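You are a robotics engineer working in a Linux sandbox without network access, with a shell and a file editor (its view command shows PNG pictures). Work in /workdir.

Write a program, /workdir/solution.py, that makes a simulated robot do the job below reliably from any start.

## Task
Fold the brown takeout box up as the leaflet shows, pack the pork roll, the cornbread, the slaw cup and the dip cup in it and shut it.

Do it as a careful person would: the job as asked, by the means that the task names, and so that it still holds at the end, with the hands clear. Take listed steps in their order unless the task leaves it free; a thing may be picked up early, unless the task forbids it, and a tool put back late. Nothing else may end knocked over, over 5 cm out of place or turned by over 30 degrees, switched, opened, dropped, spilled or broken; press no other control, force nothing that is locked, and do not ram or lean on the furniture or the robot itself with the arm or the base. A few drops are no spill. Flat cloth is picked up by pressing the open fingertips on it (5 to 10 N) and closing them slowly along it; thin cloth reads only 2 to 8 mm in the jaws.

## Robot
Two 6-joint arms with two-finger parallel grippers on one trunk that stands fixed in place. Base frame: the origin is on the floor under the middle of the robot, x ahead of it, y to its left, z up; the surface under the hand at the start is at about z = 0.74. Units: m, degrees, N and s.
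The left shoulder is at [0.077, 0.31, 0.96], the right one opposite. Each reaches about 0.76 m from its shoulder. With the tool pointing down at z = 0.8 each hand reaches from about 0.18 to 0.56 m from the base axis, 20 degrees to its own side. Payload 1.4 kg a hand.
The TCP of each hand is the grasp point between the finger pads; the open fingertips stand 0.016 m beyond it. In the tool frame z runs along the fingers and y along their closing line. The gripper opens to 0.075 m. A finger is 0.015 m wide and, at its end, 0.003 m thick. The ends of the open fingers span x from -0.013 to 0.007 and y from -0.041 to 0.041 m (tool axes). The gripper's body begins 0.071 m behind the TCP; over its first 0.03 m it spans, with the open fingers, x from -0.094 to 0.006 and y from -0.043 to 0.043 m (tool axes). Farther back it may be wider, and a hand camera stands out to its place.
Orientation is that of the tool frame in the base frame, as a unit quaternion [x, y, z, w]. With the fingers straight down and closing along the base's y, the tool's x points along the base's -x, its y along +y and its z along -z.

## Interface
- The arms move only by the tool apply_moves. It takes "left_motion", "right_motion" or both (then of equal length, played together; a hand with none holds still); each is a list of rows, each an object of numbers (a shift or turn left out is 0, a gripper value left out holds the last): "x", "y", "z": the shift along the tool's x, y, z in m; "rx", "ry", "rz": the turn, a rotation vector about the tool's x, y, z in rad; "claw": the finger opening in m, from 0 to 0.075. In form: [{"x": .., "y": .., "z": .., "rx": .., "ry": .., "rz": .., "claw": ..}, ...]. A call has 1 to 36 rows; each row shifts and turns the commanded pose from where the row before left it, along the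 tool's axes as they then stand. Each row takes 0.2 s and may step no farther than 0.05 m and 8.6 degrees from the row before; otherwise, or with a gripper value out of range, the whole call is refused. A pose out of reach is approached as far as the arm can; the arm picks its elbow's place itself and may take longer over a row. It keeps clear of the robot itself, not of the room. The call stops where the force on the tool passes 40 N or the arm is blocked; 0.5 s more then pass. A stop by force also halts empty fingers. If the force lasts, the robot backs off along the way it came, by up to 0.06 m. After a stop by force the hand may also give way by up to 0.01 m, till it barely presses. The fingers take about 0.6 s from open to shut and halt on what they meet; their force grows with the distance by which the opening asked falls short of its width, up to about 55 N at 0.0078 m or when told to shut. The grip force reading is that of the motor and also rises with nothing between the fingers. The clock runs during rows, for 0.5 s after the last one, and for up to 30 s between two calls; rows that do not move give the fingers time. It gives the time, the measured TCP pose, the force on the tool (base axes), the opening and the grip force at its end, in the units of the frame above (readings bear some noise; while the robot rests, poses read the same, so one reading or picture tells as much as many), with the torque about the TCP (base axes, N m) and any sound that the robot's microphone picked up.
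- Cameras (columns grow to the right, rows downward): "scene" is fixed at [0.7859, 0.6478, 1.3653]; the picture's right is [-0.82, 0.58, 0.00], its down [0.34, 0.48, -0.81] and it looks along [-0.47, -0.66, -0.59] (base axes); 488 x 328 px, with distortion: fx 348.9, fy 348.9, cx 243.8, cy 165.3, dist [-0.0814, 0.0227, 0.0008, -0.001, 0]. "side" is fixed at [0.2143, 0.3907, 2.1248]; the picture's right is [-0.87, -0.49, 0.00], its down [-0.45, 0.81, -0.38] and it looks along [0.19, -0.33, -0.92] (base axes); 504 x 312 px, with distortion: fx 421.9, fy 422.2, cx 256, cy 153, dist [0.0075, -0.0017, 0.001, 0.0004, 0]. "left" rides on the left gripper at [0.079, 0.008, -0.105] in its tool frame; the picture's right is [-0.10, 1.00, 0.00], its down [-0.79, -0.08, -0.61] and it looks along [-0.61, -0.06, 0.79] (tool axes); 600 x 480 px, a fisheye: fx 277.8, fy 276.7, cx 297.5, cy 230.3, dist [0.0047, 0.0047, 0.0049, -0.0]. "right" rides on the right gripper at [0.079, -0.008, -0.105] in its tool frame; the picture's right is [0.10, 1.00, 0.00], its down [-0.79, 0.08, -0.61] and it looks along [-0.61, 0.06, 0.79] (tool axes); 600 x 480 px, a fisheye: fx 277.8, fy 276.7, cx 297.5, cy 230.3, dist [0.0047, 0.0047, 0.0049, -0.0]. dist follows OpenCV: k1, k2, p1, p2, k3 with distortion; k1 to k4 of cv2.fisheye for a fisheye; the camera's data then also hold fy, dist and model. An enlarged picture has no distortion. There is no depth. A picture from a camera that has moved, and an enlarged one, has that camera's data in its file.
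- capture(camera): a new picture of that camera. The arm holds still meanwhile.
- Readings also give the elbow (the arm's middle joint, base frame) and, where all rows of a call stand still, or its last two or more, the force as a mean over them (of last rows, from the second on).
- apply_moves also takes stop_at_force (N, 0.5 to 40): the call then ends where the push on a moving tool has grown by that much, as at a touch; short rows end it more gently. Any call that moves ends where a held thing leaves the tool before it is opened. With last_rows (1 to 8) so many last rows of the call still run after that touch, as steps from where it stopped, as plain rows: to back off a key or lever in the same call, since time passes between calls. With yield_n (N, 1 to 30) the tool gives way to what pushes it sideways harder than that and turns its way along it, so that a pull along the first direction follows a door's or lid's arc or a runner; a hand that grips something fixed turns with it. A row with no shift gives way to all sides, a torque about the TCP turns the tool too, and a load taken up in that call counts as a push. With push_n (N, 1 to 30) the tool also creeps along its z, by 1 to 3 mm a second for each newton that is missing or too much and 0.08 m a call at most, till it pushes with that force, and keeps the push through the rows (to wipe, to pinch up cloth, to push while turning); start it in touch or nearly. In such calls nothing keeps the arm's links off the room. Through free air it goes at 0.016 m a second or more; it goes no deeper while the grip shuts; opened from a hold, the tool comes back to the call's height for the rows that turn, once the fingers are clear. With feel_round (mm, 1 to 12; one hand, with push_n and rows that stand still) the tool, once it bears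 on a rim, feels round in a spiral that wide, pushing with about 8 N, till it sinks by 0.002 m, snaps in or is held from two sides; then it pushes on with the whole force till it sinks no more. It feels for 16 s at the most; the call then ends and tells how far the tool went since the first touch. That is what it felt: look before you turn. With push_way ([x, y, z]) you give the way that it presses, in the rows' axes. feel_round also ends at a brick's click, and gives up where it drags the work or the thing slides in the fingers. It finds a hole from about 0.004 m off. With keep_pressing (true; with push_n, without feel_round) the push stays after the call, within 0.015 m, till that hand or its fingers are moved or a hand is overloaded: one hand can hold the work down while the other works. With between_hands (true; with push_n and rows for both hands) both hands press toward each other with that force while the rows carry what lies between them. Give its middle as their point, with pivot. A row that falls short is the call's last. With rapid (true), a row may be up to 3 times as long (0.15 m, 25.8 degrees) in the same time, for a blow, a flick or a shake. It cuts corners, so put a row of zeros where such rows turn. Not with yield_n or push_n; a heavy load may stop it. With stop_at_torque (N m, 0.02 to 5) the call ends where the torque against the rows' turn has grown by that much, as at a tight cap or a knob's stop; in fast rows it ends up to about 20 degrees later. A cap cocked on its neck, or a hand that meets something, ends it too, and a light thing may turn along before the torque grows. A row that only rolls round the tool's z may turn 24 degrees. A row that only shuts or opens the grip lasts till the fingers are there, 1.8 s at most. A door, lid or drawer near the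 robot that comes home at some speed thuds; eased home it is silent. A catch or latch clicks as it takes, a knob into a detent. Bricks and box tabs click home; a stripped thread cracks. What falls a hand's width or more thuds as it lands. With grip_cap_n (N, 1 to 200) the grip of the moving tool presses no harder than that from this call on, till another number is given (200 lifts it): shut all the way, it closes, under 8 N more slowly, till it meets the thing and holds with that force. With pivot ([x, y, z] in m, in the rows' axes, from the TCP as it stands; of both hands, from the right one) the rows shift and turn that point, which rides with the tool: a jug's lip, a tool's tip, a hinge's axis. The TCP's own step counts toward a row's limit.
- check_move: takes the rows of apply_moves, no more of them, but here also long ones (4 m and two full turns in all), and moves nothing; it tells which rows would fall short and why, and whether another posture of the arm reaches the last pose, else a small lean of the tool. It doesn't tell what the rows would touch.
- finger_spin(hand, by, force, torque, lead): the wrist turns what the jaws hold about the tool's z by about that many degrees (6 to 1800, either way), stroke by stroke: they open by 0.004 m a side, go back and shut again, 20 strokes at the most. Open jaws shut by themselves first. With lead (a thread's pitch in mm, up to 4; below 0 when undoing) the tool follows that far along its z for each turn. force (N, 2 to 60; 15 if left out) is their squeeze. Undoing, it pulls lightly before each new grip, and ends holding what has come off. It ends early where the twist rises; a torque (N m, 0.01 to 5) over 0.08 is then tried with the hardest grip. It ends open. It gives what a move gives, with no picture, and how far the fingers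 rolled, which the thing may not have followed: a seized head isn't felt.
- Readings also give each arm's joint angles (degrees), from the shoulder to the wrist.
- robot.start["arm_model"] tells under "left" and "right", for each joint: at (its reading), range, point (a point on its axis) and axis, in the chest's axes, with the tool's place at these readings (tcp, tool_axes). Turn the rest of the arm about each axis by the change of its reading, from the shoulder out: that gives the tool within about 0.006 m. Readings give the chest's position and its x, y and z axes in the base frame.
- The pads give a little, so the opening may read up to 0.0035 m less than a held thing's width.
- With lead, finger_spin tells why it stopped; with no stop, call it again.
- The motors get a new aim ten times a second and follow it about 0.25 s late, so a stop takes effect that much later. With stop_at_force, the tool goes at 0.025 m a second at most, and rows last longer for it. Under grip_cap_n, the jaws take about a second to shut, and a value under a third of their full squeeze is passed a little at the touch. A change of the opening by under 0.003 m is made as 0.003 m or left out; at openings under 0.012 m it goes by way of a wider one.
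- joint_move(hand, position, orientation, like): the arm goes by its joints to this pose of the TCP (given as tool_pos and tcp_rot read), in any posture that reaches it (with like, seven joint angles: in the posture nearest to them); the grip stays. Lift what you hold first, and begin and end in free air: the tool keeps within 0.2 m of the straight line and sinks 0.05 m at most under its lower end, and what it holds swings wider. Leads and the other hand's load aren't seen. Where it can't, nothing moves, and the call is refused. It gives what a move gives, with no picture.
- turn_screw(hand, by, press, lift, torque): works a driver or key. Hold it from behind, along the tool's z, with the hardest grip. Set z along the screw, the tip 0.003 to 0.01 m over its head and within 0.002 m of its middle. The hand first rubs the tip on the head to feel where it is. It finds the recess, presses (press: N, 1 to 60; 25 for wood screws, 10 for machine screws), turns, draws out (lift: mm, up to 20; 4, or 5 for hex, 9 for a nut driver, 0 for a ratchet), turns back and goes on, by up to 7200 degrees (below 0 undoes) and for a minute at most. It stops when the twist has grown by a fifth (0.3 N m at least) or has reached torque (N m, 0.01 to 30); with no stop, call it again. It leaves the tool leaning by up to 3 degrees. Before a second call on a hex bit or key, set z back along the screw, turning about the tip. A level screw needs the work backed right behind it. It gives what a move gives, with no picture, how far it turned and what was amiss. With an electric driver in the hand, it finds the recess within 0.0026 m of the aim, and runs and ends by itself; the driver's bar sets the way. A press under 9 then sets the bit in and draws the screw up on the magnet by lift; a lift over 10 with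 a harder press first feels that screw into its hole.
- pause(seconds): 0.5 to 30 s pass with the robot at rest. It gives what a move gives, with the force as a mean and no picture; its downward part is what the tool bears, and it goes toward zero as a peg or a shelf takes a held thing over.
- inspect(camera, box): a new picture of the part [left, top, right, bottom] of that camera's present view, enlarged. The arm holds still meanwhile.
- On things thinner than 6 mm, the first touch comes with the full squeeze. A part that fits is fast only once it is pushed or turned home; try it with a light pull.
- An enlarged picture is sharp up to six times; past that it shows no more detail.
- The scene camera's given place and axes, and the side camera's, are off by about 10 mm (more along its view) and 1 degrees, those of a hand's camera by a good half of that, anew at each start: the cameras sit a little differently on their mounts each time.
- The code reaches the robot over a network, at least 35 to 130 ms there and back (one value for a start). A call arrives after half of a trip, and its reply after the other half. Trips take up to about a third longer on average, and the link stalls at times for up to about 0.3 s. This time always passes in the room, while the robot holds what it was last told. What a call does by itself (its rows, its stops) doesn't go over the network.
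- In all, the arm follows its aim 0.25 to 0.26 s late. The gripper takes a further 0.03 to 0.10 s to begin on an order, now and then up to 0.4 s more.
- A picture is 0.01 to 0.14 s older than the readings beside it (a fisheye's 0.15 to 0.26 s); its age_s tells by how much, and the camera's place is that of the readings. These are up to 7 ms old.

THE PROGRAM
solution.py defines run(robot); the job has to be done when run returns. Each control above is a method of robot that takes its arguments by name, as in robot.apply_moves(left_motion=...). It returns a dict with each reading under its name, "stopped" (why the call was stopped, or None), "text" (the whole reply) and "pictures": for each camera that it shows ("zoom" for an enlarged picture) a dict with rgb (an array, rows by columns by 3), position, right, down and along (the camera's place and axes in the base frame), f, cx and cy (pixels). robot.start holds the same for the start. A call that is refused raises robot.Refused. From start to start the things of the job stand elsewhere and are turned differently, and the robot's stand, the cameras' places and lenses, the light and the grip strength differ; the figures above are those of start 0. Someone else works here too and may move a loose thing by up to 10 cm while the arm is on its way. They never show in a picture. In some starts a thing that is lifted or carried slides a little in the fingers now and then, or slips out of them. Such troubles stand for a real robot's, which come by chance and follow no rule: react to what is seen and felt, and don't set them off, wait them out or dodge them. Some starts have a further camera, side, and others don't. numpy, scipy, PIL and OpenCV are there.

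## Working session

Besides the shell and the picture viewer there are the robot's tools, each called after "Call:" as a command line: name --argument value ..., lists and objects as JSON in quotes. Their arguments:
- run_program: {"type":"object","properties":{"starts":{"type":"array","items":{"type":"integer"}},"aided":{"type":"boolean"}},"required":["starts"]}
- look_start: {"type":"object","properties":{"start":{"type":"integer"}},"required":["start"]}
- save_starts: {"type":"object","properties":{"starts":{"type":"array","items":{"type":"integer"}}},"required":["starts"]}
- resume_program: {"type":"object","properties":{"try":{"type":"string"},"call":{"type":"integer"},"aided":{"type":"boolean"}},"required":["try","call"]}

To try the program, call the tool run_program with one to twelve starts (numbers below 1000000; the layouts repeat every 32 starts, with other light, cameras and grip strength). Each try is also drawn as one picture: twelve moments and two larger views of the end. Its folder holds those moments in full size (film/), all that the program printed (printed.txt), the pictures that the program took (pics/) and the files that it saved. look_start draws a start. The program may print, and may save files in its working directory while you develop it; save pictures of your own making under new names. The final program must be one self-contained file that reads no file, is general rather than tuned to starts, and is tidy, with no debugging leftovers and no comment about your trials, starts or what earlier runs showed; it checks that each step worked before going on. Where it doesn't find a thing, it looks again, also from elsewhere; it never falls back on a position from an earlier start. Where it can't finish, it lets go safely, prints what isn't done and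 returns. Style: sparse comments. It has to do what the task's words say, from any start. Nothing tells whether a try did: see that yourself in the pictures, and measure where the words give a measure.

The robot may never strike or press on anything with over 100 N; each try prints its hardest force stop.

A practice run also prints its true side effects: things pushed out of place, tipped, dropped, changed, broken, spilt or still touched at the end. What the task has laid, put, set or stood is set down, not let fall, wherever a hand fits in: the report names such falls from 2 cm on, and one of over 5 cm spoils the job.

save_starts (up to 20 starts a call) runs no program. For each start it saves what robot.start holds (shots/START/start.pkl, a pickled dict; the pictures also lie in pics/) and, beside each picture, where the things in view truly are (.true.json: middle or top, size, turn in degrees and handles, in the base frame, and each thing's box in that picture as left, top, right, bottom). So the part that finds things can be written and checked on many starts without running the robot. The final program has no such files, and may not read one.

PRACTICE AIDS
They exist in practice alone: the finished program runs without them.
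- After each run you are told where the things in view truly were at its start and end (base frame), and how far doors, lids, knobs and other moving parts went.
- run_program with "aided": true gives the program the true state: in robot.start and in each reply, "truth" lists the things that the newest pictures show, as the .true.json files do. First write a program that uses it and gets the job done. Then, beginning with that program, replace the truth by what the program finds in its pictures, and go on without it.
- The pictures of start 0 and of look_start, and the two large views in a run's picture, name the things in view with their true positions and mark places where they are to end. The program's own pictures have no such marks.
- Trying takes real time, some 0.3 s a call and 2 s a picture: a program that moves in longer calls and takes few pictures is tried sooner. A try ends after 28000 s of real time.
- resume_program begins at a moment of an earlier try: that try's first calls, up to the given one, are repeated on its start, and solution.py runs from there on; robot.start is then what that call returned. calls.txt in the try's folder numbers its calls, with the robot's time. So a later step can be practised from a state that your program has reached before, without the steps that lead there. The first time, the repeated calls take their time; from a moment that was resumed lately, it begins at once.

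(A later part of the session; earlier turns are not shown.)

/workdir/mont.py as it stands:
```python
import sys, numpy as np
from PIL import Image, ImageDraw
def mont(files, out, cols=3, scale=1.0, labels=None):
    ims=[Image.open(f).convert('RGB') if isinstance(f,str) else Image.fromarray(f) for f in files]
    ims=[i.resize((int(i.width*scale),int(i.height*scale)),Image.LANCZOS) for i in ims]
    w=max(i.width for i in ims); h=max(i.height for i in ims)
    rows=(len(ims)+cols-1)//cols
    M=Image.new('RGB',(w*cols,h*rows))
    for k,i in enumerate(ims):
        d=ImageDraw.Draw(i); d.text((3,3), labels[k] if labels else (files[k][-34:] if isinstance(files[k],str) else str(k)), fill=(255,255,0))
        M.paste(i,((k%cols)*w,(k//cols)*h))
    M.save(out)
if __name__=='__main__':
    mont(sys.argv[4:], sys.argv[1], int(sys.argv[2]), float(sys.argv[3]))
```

View /workdir/m.png

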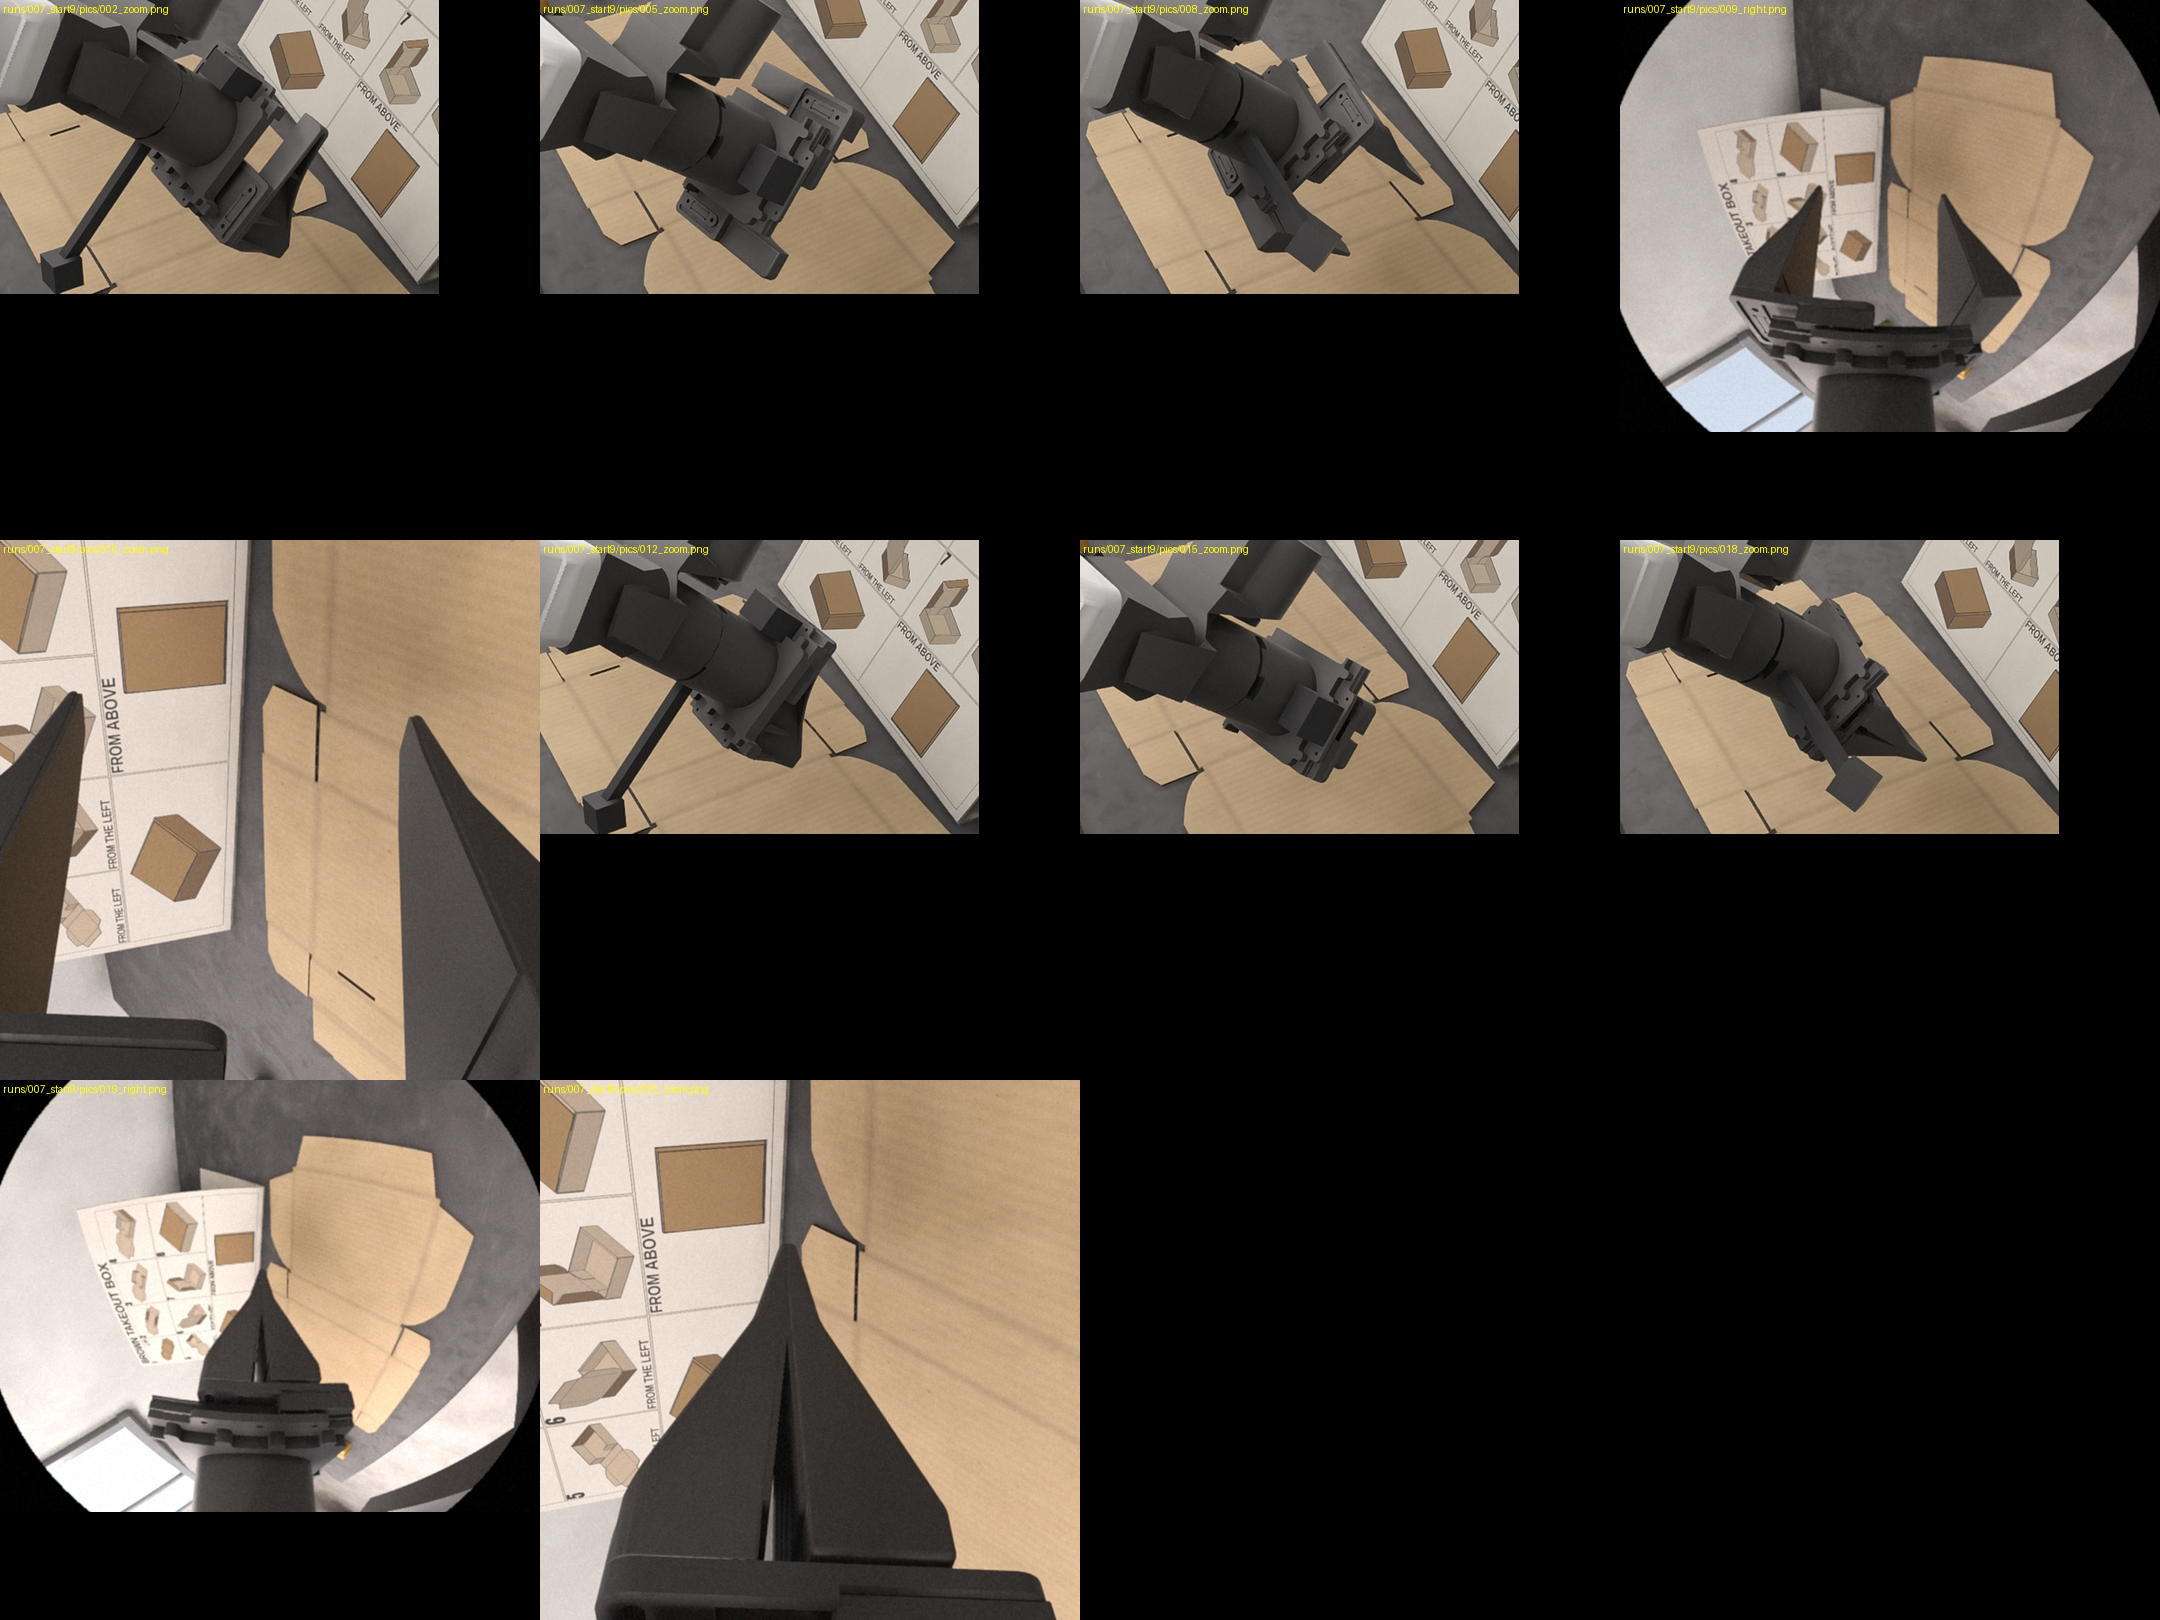

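```bash
cd /workdir; cat > dev/lib1.py <<'E'
import numpy as np, cv2, time, pickle
from scipy.spatial.transform import Rotation as Rot
np.set_printoptions(suppress=True,linewidth=200,precision=4)
DOWN=np.diag([-1.,1,-1])
TIP=np.array([0,0,0.016])
def unit(v): v=np.asarray(v,float); return v/np.linalg.norm(v)
def rot(axis,deg):
    v={'x':[1,0,0],'y':[0,1,0],'z':[0,0,1]}[axis] if isinstance(axis,str) else axis
    return Rot.from_rotvec(unit(v)*np.radians(deg)).as_matrix()
def aim(az,tilt,roll=0):
    return rot('z',az)@rot('y',-tilt)@DOWN@rot('z',roll)
def ik(side,p,R):
    s=1 if side=='left' else -1
    W=p-R@np.array([0.0447,0,0.166])-np.array([0.06,0.3*s,0.96])
    a=np.arctan2(W[1],W[0]); L=rot('z',-np.degrees(a))@R
    z=L[:,2]; yaw=np.arcsin(np.clip(z[1],-1,1)); pit=np.arctan2(z[0],z[2])%(2*np.pi)
    r=np.hypot(W[0],W[1])-0.02-0.074*np.sin(pit); h=W[2]-0.074*np.cos(pit)
    d=np.hypot(r,h); l1,l2=0.264,0.2522
    el=np.arccos(np.clip((d*d-l1*l1-l2*l2)/(2*l1*l2),-1,1))
    sh=np.arctan2(r,h)-np.arctan2(l2*np.sin(el),l1+l2*np.cos(el))
    M=(rot('y',np.degrees(pit))@rot('x',-np.degrees(yaw))).T@L
    q=np.degrees([a,sh,el,pit-sh-el,yaw,np.arctan2(M[1,0],M[0,0])])+[0,0,13.76,-13.76,0,0]
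    return q,l1+l2-d
class Arm:
    def __init__(s,robot,name):
        s.robot,s.name=robot,name; s.read(robot.start); s.p,s.R=s.mp.copy(),s.mR.copy(); s.claw=s.width
    def read(s,r):
        n=s.name
        if n+'_tool_pos' in r:
            s.mp=np.array(r[n+'_tool_pos']); s.mR=Rot.from_quat(r[n+'_tcp_rot']).as_matrix(); s.force=np.array(r[n+'_wrist_force']); s.width=r[n+'_gripper_width']; s.q=r[n+'_joint angles']; s.grip=r[n+'_finger_force']
    def tip(s): return s.mp+s.mR@TIP
    def ctip(s): return s.p+s.R@TIP
    def path(s,way,step=0.03,turn=7.5,claw=None,hold=0,**kw):
        rows=[]; p,R=s.p,s.R
        for t1,R1 in way:
            t0=p+R@TIP; t1=np.asarray(t1,float); rv=Rot.from_matrix(R.T@R1).as_rotvec(); R0=R
            n=max(1,int(np.ceil(max(np.linalg.norm(t1-t0)/step,np.degrees(np.linalg.norm(rv))/turn))))
            for i in range(1,n+1):
                Rn=R0@Rot.from_rotvec(rv*i/n).as_matrix(); pn=t0+(t1-t0)*i/n-Rn@TIP
                d=R.T@(pn-p); rows.append(dict(zip(('x','y','z','rx','ry','rz'),map(float,np.r_[d,rv/n])))); p,R=pn,Rn
        rows+=[{} for _ in range(hold)]
        if claw is not None: rows[0]['claw']=s.claw=claw
        q,m=ik(s.name,p,R)
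        if m<0.005 or abs(q[3])>86 or abs(q[5])>116: print('IK?',s.name,q,m)
        for i in range(0,len(rows),36):
            r=s.robot.apply_moves(**{s.name+'_motion':rows[i:i+36]},**kw); s.read(r)
            if r['stopped']: print('STOP',r['stopped'])
        s.p,s.R=p,R; s.last=r
        return r
    def go(s,t,R=None,**kw): return s.path([(t,s.R if R is None else R)],**kw)
    def settle(s,t,n=3,tol=0.001):
        for i in range(n):
            e=np.asarray(t)-s.tip()
            if np.linalg.norm(e)<tol: break
            s.go(s.ctip()+e*0.9)
SHORT={'back wall':'bw','right back ear':'rbe','right side':'rs','left back ear':'lbe','lid':'lid','left side':'ls','right lid wing':'rw','front wall':'fw','left lid wing':'lw','right front ear':'rfe','wall top':'top','inner wall':'iw','left front ear':'lfe','lid flap':'flap'}
class Box:
    def __init__(s,r): s.ang={}; s.up(r)
    def up(s,r):
        s.seen={}
        for t in r.get('truth',[]):
            if t['name']=='brown takeout box': s.c=np.array(t['centre'][:2]+[0.74]); s.yaw=t['yaw']; s.R=rot('z',s.yaw); s.z=t['centre'][2]; s.tilt=t['tilt']
            elif 'now' in t: s.seen[SHORT[t['name'][18:]]]=t['now']
        s.ang.update(s.seen); return s
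    def w(s,*p): return s.c+s.R@np.array(p,float)
    def b(s,p): return s.R.T@(p-s.c)
    def __str__(s): return f'box {s.c[:2]} z{s.z} {s.yaw} t{s.tilt} '+' '.join(f'{k}={v:.0f}' for k,v in sorted(s.seen.items()) if abs(v)>0.6)
E
cat > t.py <<'E'
exec(open('dev/lib1.py').read())
print(ik('right',np.array([0.3777, -0.006, 0.7611]),Rot.from_quat([-0.002, 1.0, 0.004, 0.012]).as_matrix()),[39.3, 54.3, 0.0, 75.8, 48.6, 90.6, 39.1])
print(ik('right',np.array([0.5486, 0.0009, 0.9363]),Rot.from_quat([0.002, 0.953, 0.007, 0.302]).as_matrix()),[34.8, 56.0, 0.0, 35.4, 58.2, 108.6, 30.0])
print(ik('left',np.array([0.2727, 0.4456, 1.0002]),Rot.from_quat([-0.001, 1.0, 0.005, -0.003]).as_matrix()),[-29.2, 5.1, 0.0, 94.8, 80.1, 90.7, -29.1])
E
python3 t.py
cat dev/lib1.py > solution.py; cat >> solution.py <<'E'
def run(robot):
    L,R=Arm(robot,'left'),Arm(robot,'right'); B=Box(robot.start)
    def show(tag,a,r=None):
        B.up(r or a.last); print(tag,'tip',B.b(a.tip())*1000,'lag',B.R.T@(a.ctip()-a.tip())*1000,'F',B.R.T@a.force,B)
    R.go([0.27,-0.1,0.9],aim(20,10),claw=0)
    L.go(B.w(0.0,-0.03,0.12),aim(-50,25),claw=0)
    L.go(B.w(0.0,-0.03,0.02)); L.settle(B.w(0,-0.03,0.02))
    robot.capture(camera='scene')
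    L.go(B.w(0.0,-0.03,-0.03),step=0.01); show('pin',L)
    R.go(B.w(0.175,0.03,0.08),aim(3,30)); R.go(B.w(0.175,0.03,0.02)); R.settle(B.w(0.175,0.03,0.02)); show('above',R)
    R.go(B.w(0.175,0.03,-0.008),step=0.005); show('down',R)
    robot.capture(camera='scene'); robot.capture(camera='right')
    for x in np.arange(0.165,0.134,-0.005):
        R.go(B.w(x,0.03,-0.006)); show('in',R)
    robot.capture(camera='right')
    for a in range(0,136,10):
        r=0.035 if a<50 else 0.04
        R.go(B.w(0.1016+r*np.cos(np.radians(a)),0.03,0.002+r*np.sin(np.radians(a)))); show(f'arc{a}',R)
        if a%40==0: robot.capture(camera='right')
    R.go(B.w(0.13,0.03,0.05),step=0.01); show('back',R)
    R.go(B.w(0.18,0.03,0.06),step=0.01); show('back',R)
    for i in range(4): show('wait',R,robot.pause(seconds=5))
    robot.capture(camera='right')
E
```

```text
(array([39.2508, 54.454 , 75.5138, 48.6763, -0.5123, 39.0156]), np.float64(0.07311874528732387)) [39.3, 54.3, 0.0, 75.8, 48.6, 90.6, 39.1]
(array([ 34.7992,  56.2231,  34.9935,  58.3672, -18.5858,  29.9458]), np.float64(0.00883192192808635)) [34.8, 56.0, 0.0, 35.4, 58.2, 108.6, 30.0]
(array([29.1355,  5.2665, 94.6204, 80.1351,  0.6678, 29.0208]), np.float64(0.12319576264156784)) [-29.2, 5.1, 0.0, 94.8, 80.1, 90.7, -29.1]
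```

Call:
run_program --starts '[9]' --aided true

```text
start 9: the program ran to its end; ended at 63 s after 48 calls; force stops 1, the hardest at 40 N; side effects: takeout is still touched; picture: runs/008_start9/film.png
truly, at the start (base frame, m): brown takeout box middle [0.449, 0.086, 0.741], turned -177.0 degrees; pork roll middle [0.354, 0.489, 0.759], turned -103.0 degrees; brown takeout box inside top [0.449, 0.084, 0.743], turned -177.0 degrees; cornbread middle [0.329, 0.351, 0.757], turned -164.0 degrees; slaw cup middle [0.585, 0.473, 0.76], turned -68.0 degrees; dip cup middle [0.425, 0.362, 0.756], turned 15.0 degrees; brown takeout box right back ear middle [0.328, -0.038, 0.741], turned to 0.0 degrees (shut 90.0, open 0.0); brown takeout box right side middle [0.321, 0.079, 0.741], turned to 0.0 degrees (shut 90.0, open 0.0); brown takeout box right lid wing middle [0.344, -0.155, 0.741], turned to 0.0 degrees (shut 90.0, open 0.0); brown takeout box back wall middle [0.455, -0.032, 0.741], turned to -0.0 degrees (shut 90.0, open 0.0); brown takeout box right front ear middle [0.315, 0.196, 0.741], turned to -0.0 degrees (shut 90.0, open 0.0); brown takeout box lid middle [0.462, -0.145, 0.741], turned to 0.0 degrees (shut 90.0, open 0.0); brown takeout box inner wall middle [0.44, 0.263, 0.741], turned to -0.0 degrees (shut 90.0, open 0.0); brown takeout box wall top middle [0.441, 0.234, 0.741], turned to -0.0 degrees (shut 90.0, open 0.0); brown takeout box front wall middle [0.443, 0.204, 0.741], turned to -0.0 degrees (shut 90.0, open 0.0); brown takeout box left back ear middle [0.583, -0.025, 0.741], turned to 0.0 degrees (shut 90.0, open 0.0)
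truly, at the end (base frame, m): brown takeout box middle [0.452, 0.084, 0.741], turned -177.0 degrees; pork roll middle [0.354, 0.489, 0.759], turned -103.0 degrees; brown takeout box inside top [0.452, 0.082, 0.743], turned -177.0 degrees; cornbread middle [0.329, 0.351, 0.757], turned -164.0 degrees; slaw cup middle [0.585, 0.473, 0.76], turned -68.0 degrees; dip cup middle [0.425, 0.362, 0.756], turned 15.0 degrees; brown takeout box front wall middle [0.446, 0.202, 0.742], turned to 0.0 degrees (shut 90.0, open 0.0); brown takeout box wall top middle [0.445, 0.232, 0.742], turned to -0.0 degrees (shut 90.0, open 0.0); brown takeout box right side middle [0.324, 0.077, 0.742], turned to 0.0 degrees (shut 90.0, open 0.0); brown takeout box left side middle [0.58, 0.091, 0.742], turned to 0.1 degrees (shut 90.0, open 0.0); brown takeout box inner wall middle [0.443, 0.261, 0.742], turned to -0.0 degrees (shut 90.0, open 0.0); brown takeout box right front ear middle [0.318, 0.195, 0.742], turned to 0.0 degrees (shut 90.0, open 0.0); brown takeout box left front ear middle [0.574, 0.208, 0.742], turned to 0.0 degrees (shut 90.0, open 0.0); brown takeout box back wall middle [0.458, -0.034, 0.741], turned to 0.0 degrees (shut 90.0, open 0.0); brown takeout box right back ear middle [0.33, -0.04, 0.742], turned to 0.0 degrees (shut 90.0, open 0.0); brown takeout box left back ear middle [0.586, -0.027, 0.742], turned to 0.1 degrees (shut 90.0, open 0.0)
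truly, parts that move: brown takeout box right back ear turns from 90 (shut) to 0 (open) degrees: 0 at the start, 0 to 0 on the way, 0 at the end; brown takeout box right side turns from 90 (shut) to 0 (open) degrees: 0 at the start, 0 to 0 on the way, 0 at the end; brown takeout box right lid wing turns from 90 (shut) to 0 (open) degrees: 0 at the start, 0 to 0 on the way, 0 at the end; brown takeout box back wall turns from 90 (shut) to 0 (open) degrees: -0 at the start, -0 to -0 on the way, 0 at the end; brown takeout box right front ear turns from 90 (shut) to 0 (open) degrees: -0 at the start, -0 to -0 on the way, 0 at the end; brown takeout box lid turns from 90 (shut) to 0 (open) degrees: 0 at the start, 0 to 0 on the way, 0 at the end; brown takeout box inner wall turns from 90 (shut) to 0 (open) degrees: -0 at the start, -0 to -0 on the way, -0 at the end; brown takeout box wall top turns from 90 (shut) to 0 (open) degrees: -0 at the start, -0 to -0 on the way, -0 at the end
arc20 tip [137.4615  20.215  169.5795] lag [  -2.9722    9.785  -155.6088] F [ 3.7726  5.1096 -2.    ] box [0.452 0.084] z0.741 -177.0 t0 
arc30 tip [135.0653  22.2824 174.9796] lag [  -3.1544    7.7176 -155.4796] F [ 2.3802  3.3801 -1.7   ] box [0.452 0.084] z0.741 -177.0 t0 
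arc40 tip [132.056   23.6123 181.0645] lag [  -3.6445    6.3877 -156.567 ] F [ 2.9841  5.3512 -1.4   ] box [0.452 0.084] z0.741 -177.0 t0 
arc50 tip [132.6626  26.4326 184.5315] lag [  -5.3511    3.5674 -151.8898] F [ 3.1682  5.0411 -2.4   ] box [0.452 0.084] z0.741 -177.0 t0 
arc60 tip [126.0048  23.2888 190.5796] lag [  -4.4048    6.7112 -153.9386] F [ 2.4329  2.4761 -1.    ] box [0.452 0.084] z0.741 -177.0 t0 
arc70 tip [118.5837  19.4303 197.0466] lag [  -3.3029   10.5697 -157.4589] F [ 4.1036  5.693  -1.8   ] box [0.452 0.084] z0.741 -177.0 t0 
arc80 tip [111.1729  19.4181 198.1466] lag [  -2.627    10.5819 -156.7543] F [ 4.7499  6.5604 -2.9   ] box [0.452 0.084] z0.741 -177.0 t0 
arc90 tip [104.2145  18.4727 199.1465] lag [  -2.6145   11.5273 -157.1465] F [ 2.3802  3.3801 -1.2   ] box [0.452 0.084] z0.741 -177.0 t0 
arc100 tip [ 97.6705  19.7252 197.9466] lag [  -3.0164   10.2748 -156.5543] F [ 4.1092  3.8903 -1.4   ] box [0.452 0.084] z0.741 -177.0 t0 
arc110 tip [ 91.1019  20.0007 196.5308] lag [  -3.1827    9.9993 -156.9431] F [ 2.4434  2.6758 -1.    ] box [0.452 0.084] z0.741 -177.0 t0 
arc120 tip [ 85.7804  20.6348 193.8994] lag [  -4.1804    9.3652 -157.2583] F [ 2.8533  2.8546 -0.6   ] box [0.452 0.084] z0.741 -177.0 t0 
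arc130 tip [ 80.3387  21.7752 189.2949] lag [  -4.4502    8.2248 -156.6531] F [ 3.3313  4.3316 -1.4   ] box [0.452 0.084] z0.741 -177.0 t0 
back tip [120.7171  17.8993 196.1699] lag [   9.2829   12.1007 -146.1699] F [-1.8128 -2.108   0.1   ] box [0.452 0.084] z0.741 -177.0 t0 
back tip [120.7171  17.8993 196.2699] lag [  59.2829   12.1007 -136.2699] F [-2.7168 -2.1608  1.    ] box [0.452 0.084] z0.741 -177.0 t0 
wait tip [120.7171  17.8993 196.2699] lag [  59.2829   12.1007 -136.2699] F [-2.7168 -2.1608  1.    ] box [0.452 0.084] z0.741 -177.0 t0 
wait tip [120.7171  17.8993 196.2699] lag [  59.2829   12.1007 -136.2699] F [-2.7168 -2.1608  1.    ] box [0.452 0.084] z0.741 -177.0 t0 
wait tip [120.7171  17.8993 196.2699] lag [  59.2829   12.1007 -136.2699] F [-2.7168 -2.1608  1.    ] box [0.452 0.084] z0.741 -177.0 t0 
wait tip [120.7171  17.8993 196.2699] lag [  59.2829   12.1007 -136.2699] F [-2.7168 -2.1608  1.    ] box [0.452 0.084] z0.741 -177.0 t0
```

```bash
cd /workdir; cat > last.sh <<'E'
#!/bin/bash
ls -d runs/* | sort -V | tail -${1:-1}
E
chmod +x last.sh; D=$(./last.sh); sed 's/\([0-9]\.[0-9]\)[0-9]\{2,\}\([] ]\)/\1\2/g; s/  */ /g' $D/printed.txt; python3 mont.py m.png 4 0.8 $(ls $D/pics/0*.png | grep -v /000)
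```

```text
STOP stopped in row 5 (left hand): the force on the tool passed its limit at 40 N (the readings are from after the stop); the commanded pose is now the measured one
pin tip [ -1.1 -31.3 6.7] lag [ 4.0 -0.8 -36.7] F [-1.2 1.2 -0.4 ] box [0.4 0.0] z0.7 -177.0 t0 
above tip [175.3 26.4 63.9] lag [ -1.0 13.4 -163.0] F [-0.2 0.1 1.1 ] box [0.4 0.0] z0.7 -177.0 t0 
down tip [177.5 21.8 140.8] lag [ -2.5 8.1 -148.8] F [-0.6 0.8 -2. ] box [0.4 0.0] z0.7 -177.0 t0 
in tip [170.4 18.2 147.2] lag [ -5.4 11.7 -153.2] F [ 1.8 1.3 -0.9 ] box [0.4 0.0] z0.7 -177.0 t0 
in tip [163.6 19.6 149.7] lag [ -3.6 10.3 -155.7] F [ 1.7 2.4 -1. ] box [0.4 0.0] z0.7 -177.0 t0 
in tip [158.6 19.6 152.8] lag [ -3.6 10.3 -158.8] F [ 2.0 2.0 -1.5 ] box [0.4 0.0] z0.7 -177.0 t0 
in tip [153.4 19.5 154.0] lag [ -3.4 10.4 -160.0] F [ 1.6 3.7 -0.3 ] box [0.4 0.0] z0.7 -177.0 t0 
in tip [148.4 19.9 154. ] lag [ -3.4 10.0 -160. ] F [ 2.1 3.5 -0.6 ] box [0.4 0.0] z0.7 -177.0 t0 
in tip [143.4 21.2 154.0] lag [ -3.4 8.7 -160.0] F [2.4 3.1 0.1 ] box [0.4 0.0] z0.7 -177.0 t0 
in tip [138.5 20.0 154.9] lag [ -3.5 9.9 -160.9] F [ 2.0 3.1 -0.4 ] box [0.4 0.0] z0.7 -177.0 t0 
arc0 tip [139.1 20.4 158.3] lag [ -2.5 9.5 -156.3] F [ 2.9 5.3 -2.3 ] box [0.4 0.0] z0.7 -177.0 t0 
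arc10 tip [138.1 19.8 164.1] lag [ -2.0 10.1 -156.1] F [ 2.0 2.5 -1.9 ] box [0.4 0.0] z0.7 -177.0 t0 
arc20 tip [137.4 20.2 169.5] lag [ -2.9 9.7 -155.6] F [ 3.7 5.1 -2. ] box [0.4 0.0] z0.7 -177.0 t0 
arc30 tip [135.0 22.2 174.9] lag [ -3.1 7.7 -155.4] F [ 2.3 3.3 -1.7 ] box [0.4 0.0] z0.7 -177.0 t0 
arc40 tip [132.0 23.6 181.0] lag [ -3.6 6.3 -156.5 ] F [ 2.9 5.3 -1.4 ] box [0.4 0.0] z0.7 -177.0 t0 
arc50 tip [132.6 26.4 184.5] lag [ -5.3 3.5 -151.8] F [ 3.1 5.0 -2.4 ] box [0.4 0.0] z0.7 -177.0 t0 
arc60 tip [126.0 23.2 190.5] lag [ -4.4 6.7 -153.9] F [ 2.4 2.4 -1. ] box [0.4 0.0] z0.7 -177.0 t0 
arc70 tip [118.5 19.4 197.0] lag [ -3.3 10.5 -157.4] F [ 4.1 5.6 -1.8 ] box [0.4 0.0] z0.7 -177.0 t0 
arc80 tip [111.1 19.4 198.1] lag [ -2.6 10.5 -156.7] F [ 4.7 6.5 -2.9 ] box [0.4 0.0] z0.7 -177.0 t0 
arc90 tip [104.2 18.4 199.1] lag [ -2.6 11.5 -157.1] F [ 2.3 3.3 -1.2 ] box [0.4 0.0] z0.7 -177.0 t0 
arc100 tip [ 97.6 19.7 197.9] lag [ -3.0 10.2 -156.5] F [ 4.1 3.8 -1.4 ] box [0.4 0.0] z0.7 -177.0 t0 
arc110 tip [ 91.1 20.0 196.5] lag [ -3.1 9.9 -156.9] F [ 2.4 2.6 -1. ] box [0.4 0.0] z0.7 -177.0 t0 
arc120 tip [ 85.7 20.6 193.8] lag [ -4.1 9.3 -157.2] F [ 2.8 2.8 -0.6 ] box [0.4 0.0] z0.7 -177.0 t0 
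arc130 tip [ 80.3 21.7 189.2] lag [ -4.4 8.2 -156.6] F [ 3.3 4.3 -1.4 ] box [0.4 0.0] z0.7 -177.0 t0 
back tip [120.7 17.8 196.1] lag [ 9.2 12.1 -146.1] F [-1.8 -2.1 0.1 ] box [0.4 0.0] z0.7 -177.0 t0 
back tip [120.7 17.8 196.2] lag [ 59.2 12.1 -136.2] F [-2.7 -2.1 1. ] box [0.4 0.0] z0.7 -177.0 t0 
wait tip [120.7 17.8 196.2] lag [ 59.2 12.1 -136.2] F [-2.7 -2.1 1. ] box [0.4 0.0] z0.7 -177.0 t0 
wait tip [120.7 17.8 196.2] lag [ 59.2 12.1 -136.2] F [-2.7 -2.1 1. ] box [0.4 0.0] z0.7 -177.0 t0 
wait tip [120.7 17.8 196.2] lag [ 59.2 12.1 -136.2] F [-2.7 -2.1 1. ] box [0.4 0.0] z0.7 -177.0 t0 
wait tip [120.7 17.8 196.2] lag [ 59.2 12.1 -136.2] F [-2.7 -2.1 1. ] box [0.4 0.0] z0.7 -177.0 t0 
```

```bash
cd /workdir; D=$(./last.sh); head -12 $D/calls.txt; python3 mont.py m.png 3 1 $D/film/0[1-3]* $(ls $D/pics/0*.png | grep -v /000 | head -3)
```

```text
1 1.4 s apply_moves
2 4.6 s apply_moves
3 6.0 s apply_moves
4 6.8 s apply_moves
5 7.7 s apply_moves
6 7.8 s capture
7 9.7 s apply_moves
8 11.5 s apply_moves
9 12.6 s apply_moves
10 13.4 s apply_moves
11 14.2 s apply_moves
12 15.1 s apply_moves
```

View /workdir/m.png

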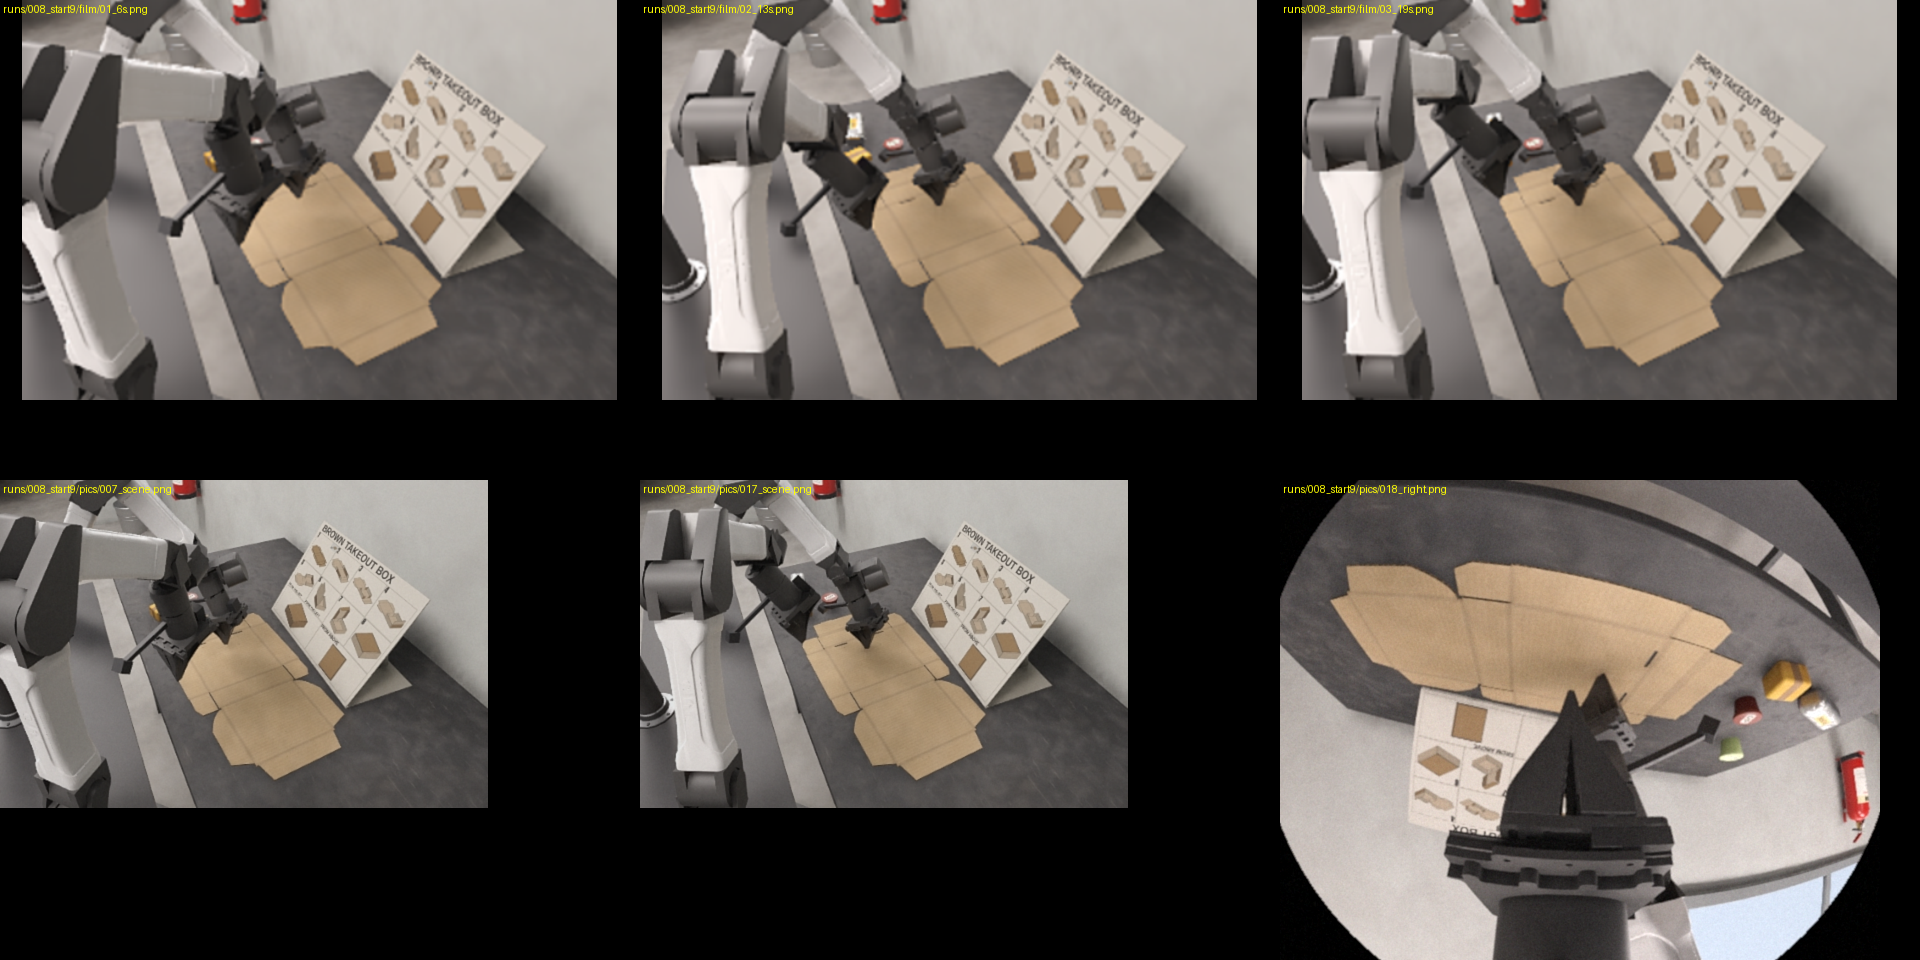

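```bash
cd /workdir; python3 - <<'E'
s=open('dev/lib1.py').read()
s=s.replace("np.set_printoptions(suppress=True,linewidth=200,precision=4)","""np.set_printoptions(suppress=True,linewidth=200,precision=1)
LOG=open('log.txt','w')
def log(*a): print(*a,file=LOG,flush=True)
def notes(r): return ' | '.join(l for l in r['text'].split('\\n') if not l.startswith(('t:','left_','right_','left joints','right joints','chest')))
def frame(z,x):
    z=unit(z); x=unit(np.asarray(x,float)-z*(z@x)); return np.stack([x,np.cross(z,x),z],1)
def lean(az,tilt): return np.array([np.cos(np.radians(az))*np.sin(np.radians(tilt)),np.sin(np.radians(az))*np.sin(np.radians(tilt)),-np.cos(np.radians(tilt))])
def hor(az): return np.array([np.cos(np.radians(az)),np.sin(np.radians(az)),0])""")
s=s.replace("if r['stopped']: print('STOP',r['stopped'])","if notes(r): log('NOTE',s.name,notes(r))").replace("print('IK?'","log('IK?'")
s=s.replace("{s.c[:2]} z","{s.c[:2]*1000} z")
open('dev/lib1.py','w').write(s)
E
cat dev/lib1.py > solution.py; cat >> solution.py <<'E'
def run(robot):
    L,R=Arm(robot,'left'),Arm(robot,'right'); B=Box(robot.start)
    def show(tag,a,r=None):
        B.up(r or a.last); log(tag,'tip',B.b(a.tip())*1000,'lag',B.R.T@(a.ctip()-a.tip())*1000,'F',B.R.T@a.force,B)
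    R.go([0.27,-0.1,0.9],frame(lean(0,20),hor(-90)),claw=0)
    L.go(B.w(0.0,-0.03,0.12),aim(-50,25),claw=0)
    L.go(B.w(0.0,-0.03,0.02)); L.settle(B.w(0,-0.03,0.02)); show('L',L)
    robot.capture(camera='scene')
    for i in range(7):
        L.go(L.ctip()-[0,0,0.006]); show('pin',L)
        if L.force[2]>14: break
    R.go(B.w(0.175,0.03,0.08)); R.go(B.w(0.175,0.03,0.02)); R.settle(B.w(0.175,0.03,0.02)); show('above',R)
    R.go(B.w(0.175,0.03,-0.008),step=0.005); show('down',R)
    robot.capture(camera='scene'); robot.capture(camera='right')
    for x in np.arange(0.165,0.134,-0.005):
        R.go(B.w(x,0.03,-0.006)); show('in',R)
    robot.capture(camera='right')
    for a in range(0,136,10):
        r=0.035 if a<50 else 0.04
        R.go(B.w(0.1016+r*np.cos(np.radians(a)),0.03,0.002+r*np.sin(np.radians(a)))); show(f'arc{a}',R)
        if a%40==0: robot.capture(camera='right')
    R.go(B.w(0.13,0.03,0.05),step=0.01); show('back',R)
    R.go(B.w(0.18,0.03,0.06),step=0.01); show('back',R)
    for i in range(4): show('wait',R,robot.pause(seconds=5))
    robot.capture(camera='right')
E
cat > res.sh <<'E'
#!/bin/bash
D=$(./last.sh); echo $D; sed 's/  */ /g' $D/log.txt; python3 mont.py m.png ${1:-4} ${2:-0.7} $(ls $D/pics/0*.png | grep -v /000)
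E
chmod +x res.sh
```

```text
(no output)
```

Call:
run_program --starts '[9]' --aided true

```text
start 9: the program ran to its end; ended at 66 s after 53 calls; force stops 0; side effects: takeout is still touched; picture: runs/009_start9/film.png
truly, at the start (base frame, m): brown takeout box middle [0.449, 0.086, 0.741], turned -177.0 degrees; pork roll middle [0.354, 0.489, 0.759], turned -103.0 degrees; brown takeout box inside top [0.449, 0.084, 0.743], turned -177.0 degrees; cornbread middle [0.329, 0.351, 0.757], turned -164.0 degrees; slaw cup middle [0.585, 0.473, 0.76], turned -68.0 degrees; dip cup middle [0.425, 0.362, 0.756], turned 15.0 degrees; brown takeout box right back ear middle [0.328, -0.038, 0.741], turned to 0.0 degrees (shut 90.0, open 0.0); brown takeout box right side middle [0.321, 0.079, 0.741], turned to 0.0 degrees (shut 90.0, open 0.0); brown takeout box right lid wing middle [0.344, -0.155, 0.741], turned to 0.0 degrees (shut 90.0, open 0.0); brown takeout box back wall middle [0.455, -0.032, 0.741], turned to -0.0 degrees (shut 90.0, open 0.0); brown takeout box right front ear middle [0.315, 0.196, 0.741], turned to -0.0 degrees (shut 90.0, open 0.0); brown takeout box lid middle [0.462, -0.145, 0.741], turned to 0.0 degrees (shut 90.0, open 0.0); brown takeout box inner wall middle [0.44, 0.263, 0.741], turned to -0.0 degrees (shut 90.0, open 0.0); brown takeout box wall top middle [0.441, 0.234, 0.741], turned to -0.0 degrees (shut 90.0, open 0.0); brown takeout box front wall middle [0.443, 0.204, 0.741], turned to -0.0 degrees (shut 90.0, open 0.0); brown takeout box left back ear middle [0.583, -0.025, 0.741], turned to 0.0 degrees (shut 90.0, open 0.0)
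truly, at the end (base frame, m): brown takeout box middle [0.475, 0.078, 0.741], turned -176.0 degrees; pork roll middle [0.354, 0.489, 0.759], turned -103.0 degrees; brown takeout box inside top [0.475, 0.076, 0.743], turned -176.0 degrees; cornbread middle [0.329, 0.351, 0.757], turned -164.0 degrees; slaw cup middle [0.585, 0.473, 0.76], turned -68.0 degrees; dip cup middle [0.425, 0.362, 0.756], turned 15.0 degrees; brown takeout box front wall middle [0.468, 0.196, 0.741], turned to 0.0 degrees (shut 90.0, open 0.0); brown takeout box wall top middle [0.466, 0.226, 0.741], turned to -0.0 degrees (shut 90.0, open 0.0); brown takeout box right side middle [0.347, 0.07, 0.741], turned to 0.0 degrees (shut 90.0, open 0.0); brown takeout box inner wall middle [0.464, 0.255, 0.741], turned to -0.0 degrees (shut 90.0, open 0.0); brown takeout box left side middle [0.603, 0.086, 0.742], turned to 0.1 degrees (shut 90.0, open 0.0); brown takeout box right front ear middle [0.34, 0.187, 0.742], turned to 0.0 degrees (shut 90.0, open 0.0); brown takeout box right back ear middle [0.355, -0.047, 0.742], turned to 0.0 degrees (shut 90.0, open 0.0); brown takeout box left front ear middle [0.595, 0.203, 0.742], turned to 0.0 degrees (shut 90.0, open 0.0); brown takeout box back wall middle [0.483, -0.04, 0.741], turned to 0.0 degrees (shut 90.0, open 0.0); brown takeout box left back ear middle [0.61, -0.031, 0.742], turned to 0.0 degrees (shut 90.0, open 0.0)
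truly, parts that move: brown takeout box right back ear turns from 90 (shut) to 0 (open) degrees: 0 at the start, 0 to 0 on the way, 0 at the end; brown takeout box right side turns from 90 (shut) to 0 (open) degrees: 0 at the start, 0 to 0 on the way, 0 at the end; brown takeout box right lid wing turns from 90 (shut) to 0 (open) degrees: 0 at the start, 0 to 0 on the way, 0 at the end; brown takeout box back wall turns from 90 (shut) to 0 (open) degrees: -0 at the start, -0 to -0 on the way, 0 at the end; brown takeout box right front ear turns from 90 (shut) to 0 (open) degrees: -0 at the start, -0 to -0 on the way, 0 at the end; brown takeout box lid turns from 90 (shut) to 0 (open) degrees: 0 at the start, 0 to 0 on the way, 0 at the end; brown takeout box inner wall turns from 90 (shut) to 0 (open) degrees: -0 at the start, -0 to -0 on the way, -0 at the end; brown takeout box wall top turns from 90 (shut) to 0 (open) degrees: -0 at the start, -0 to -0 on the way, -0 at the end
```

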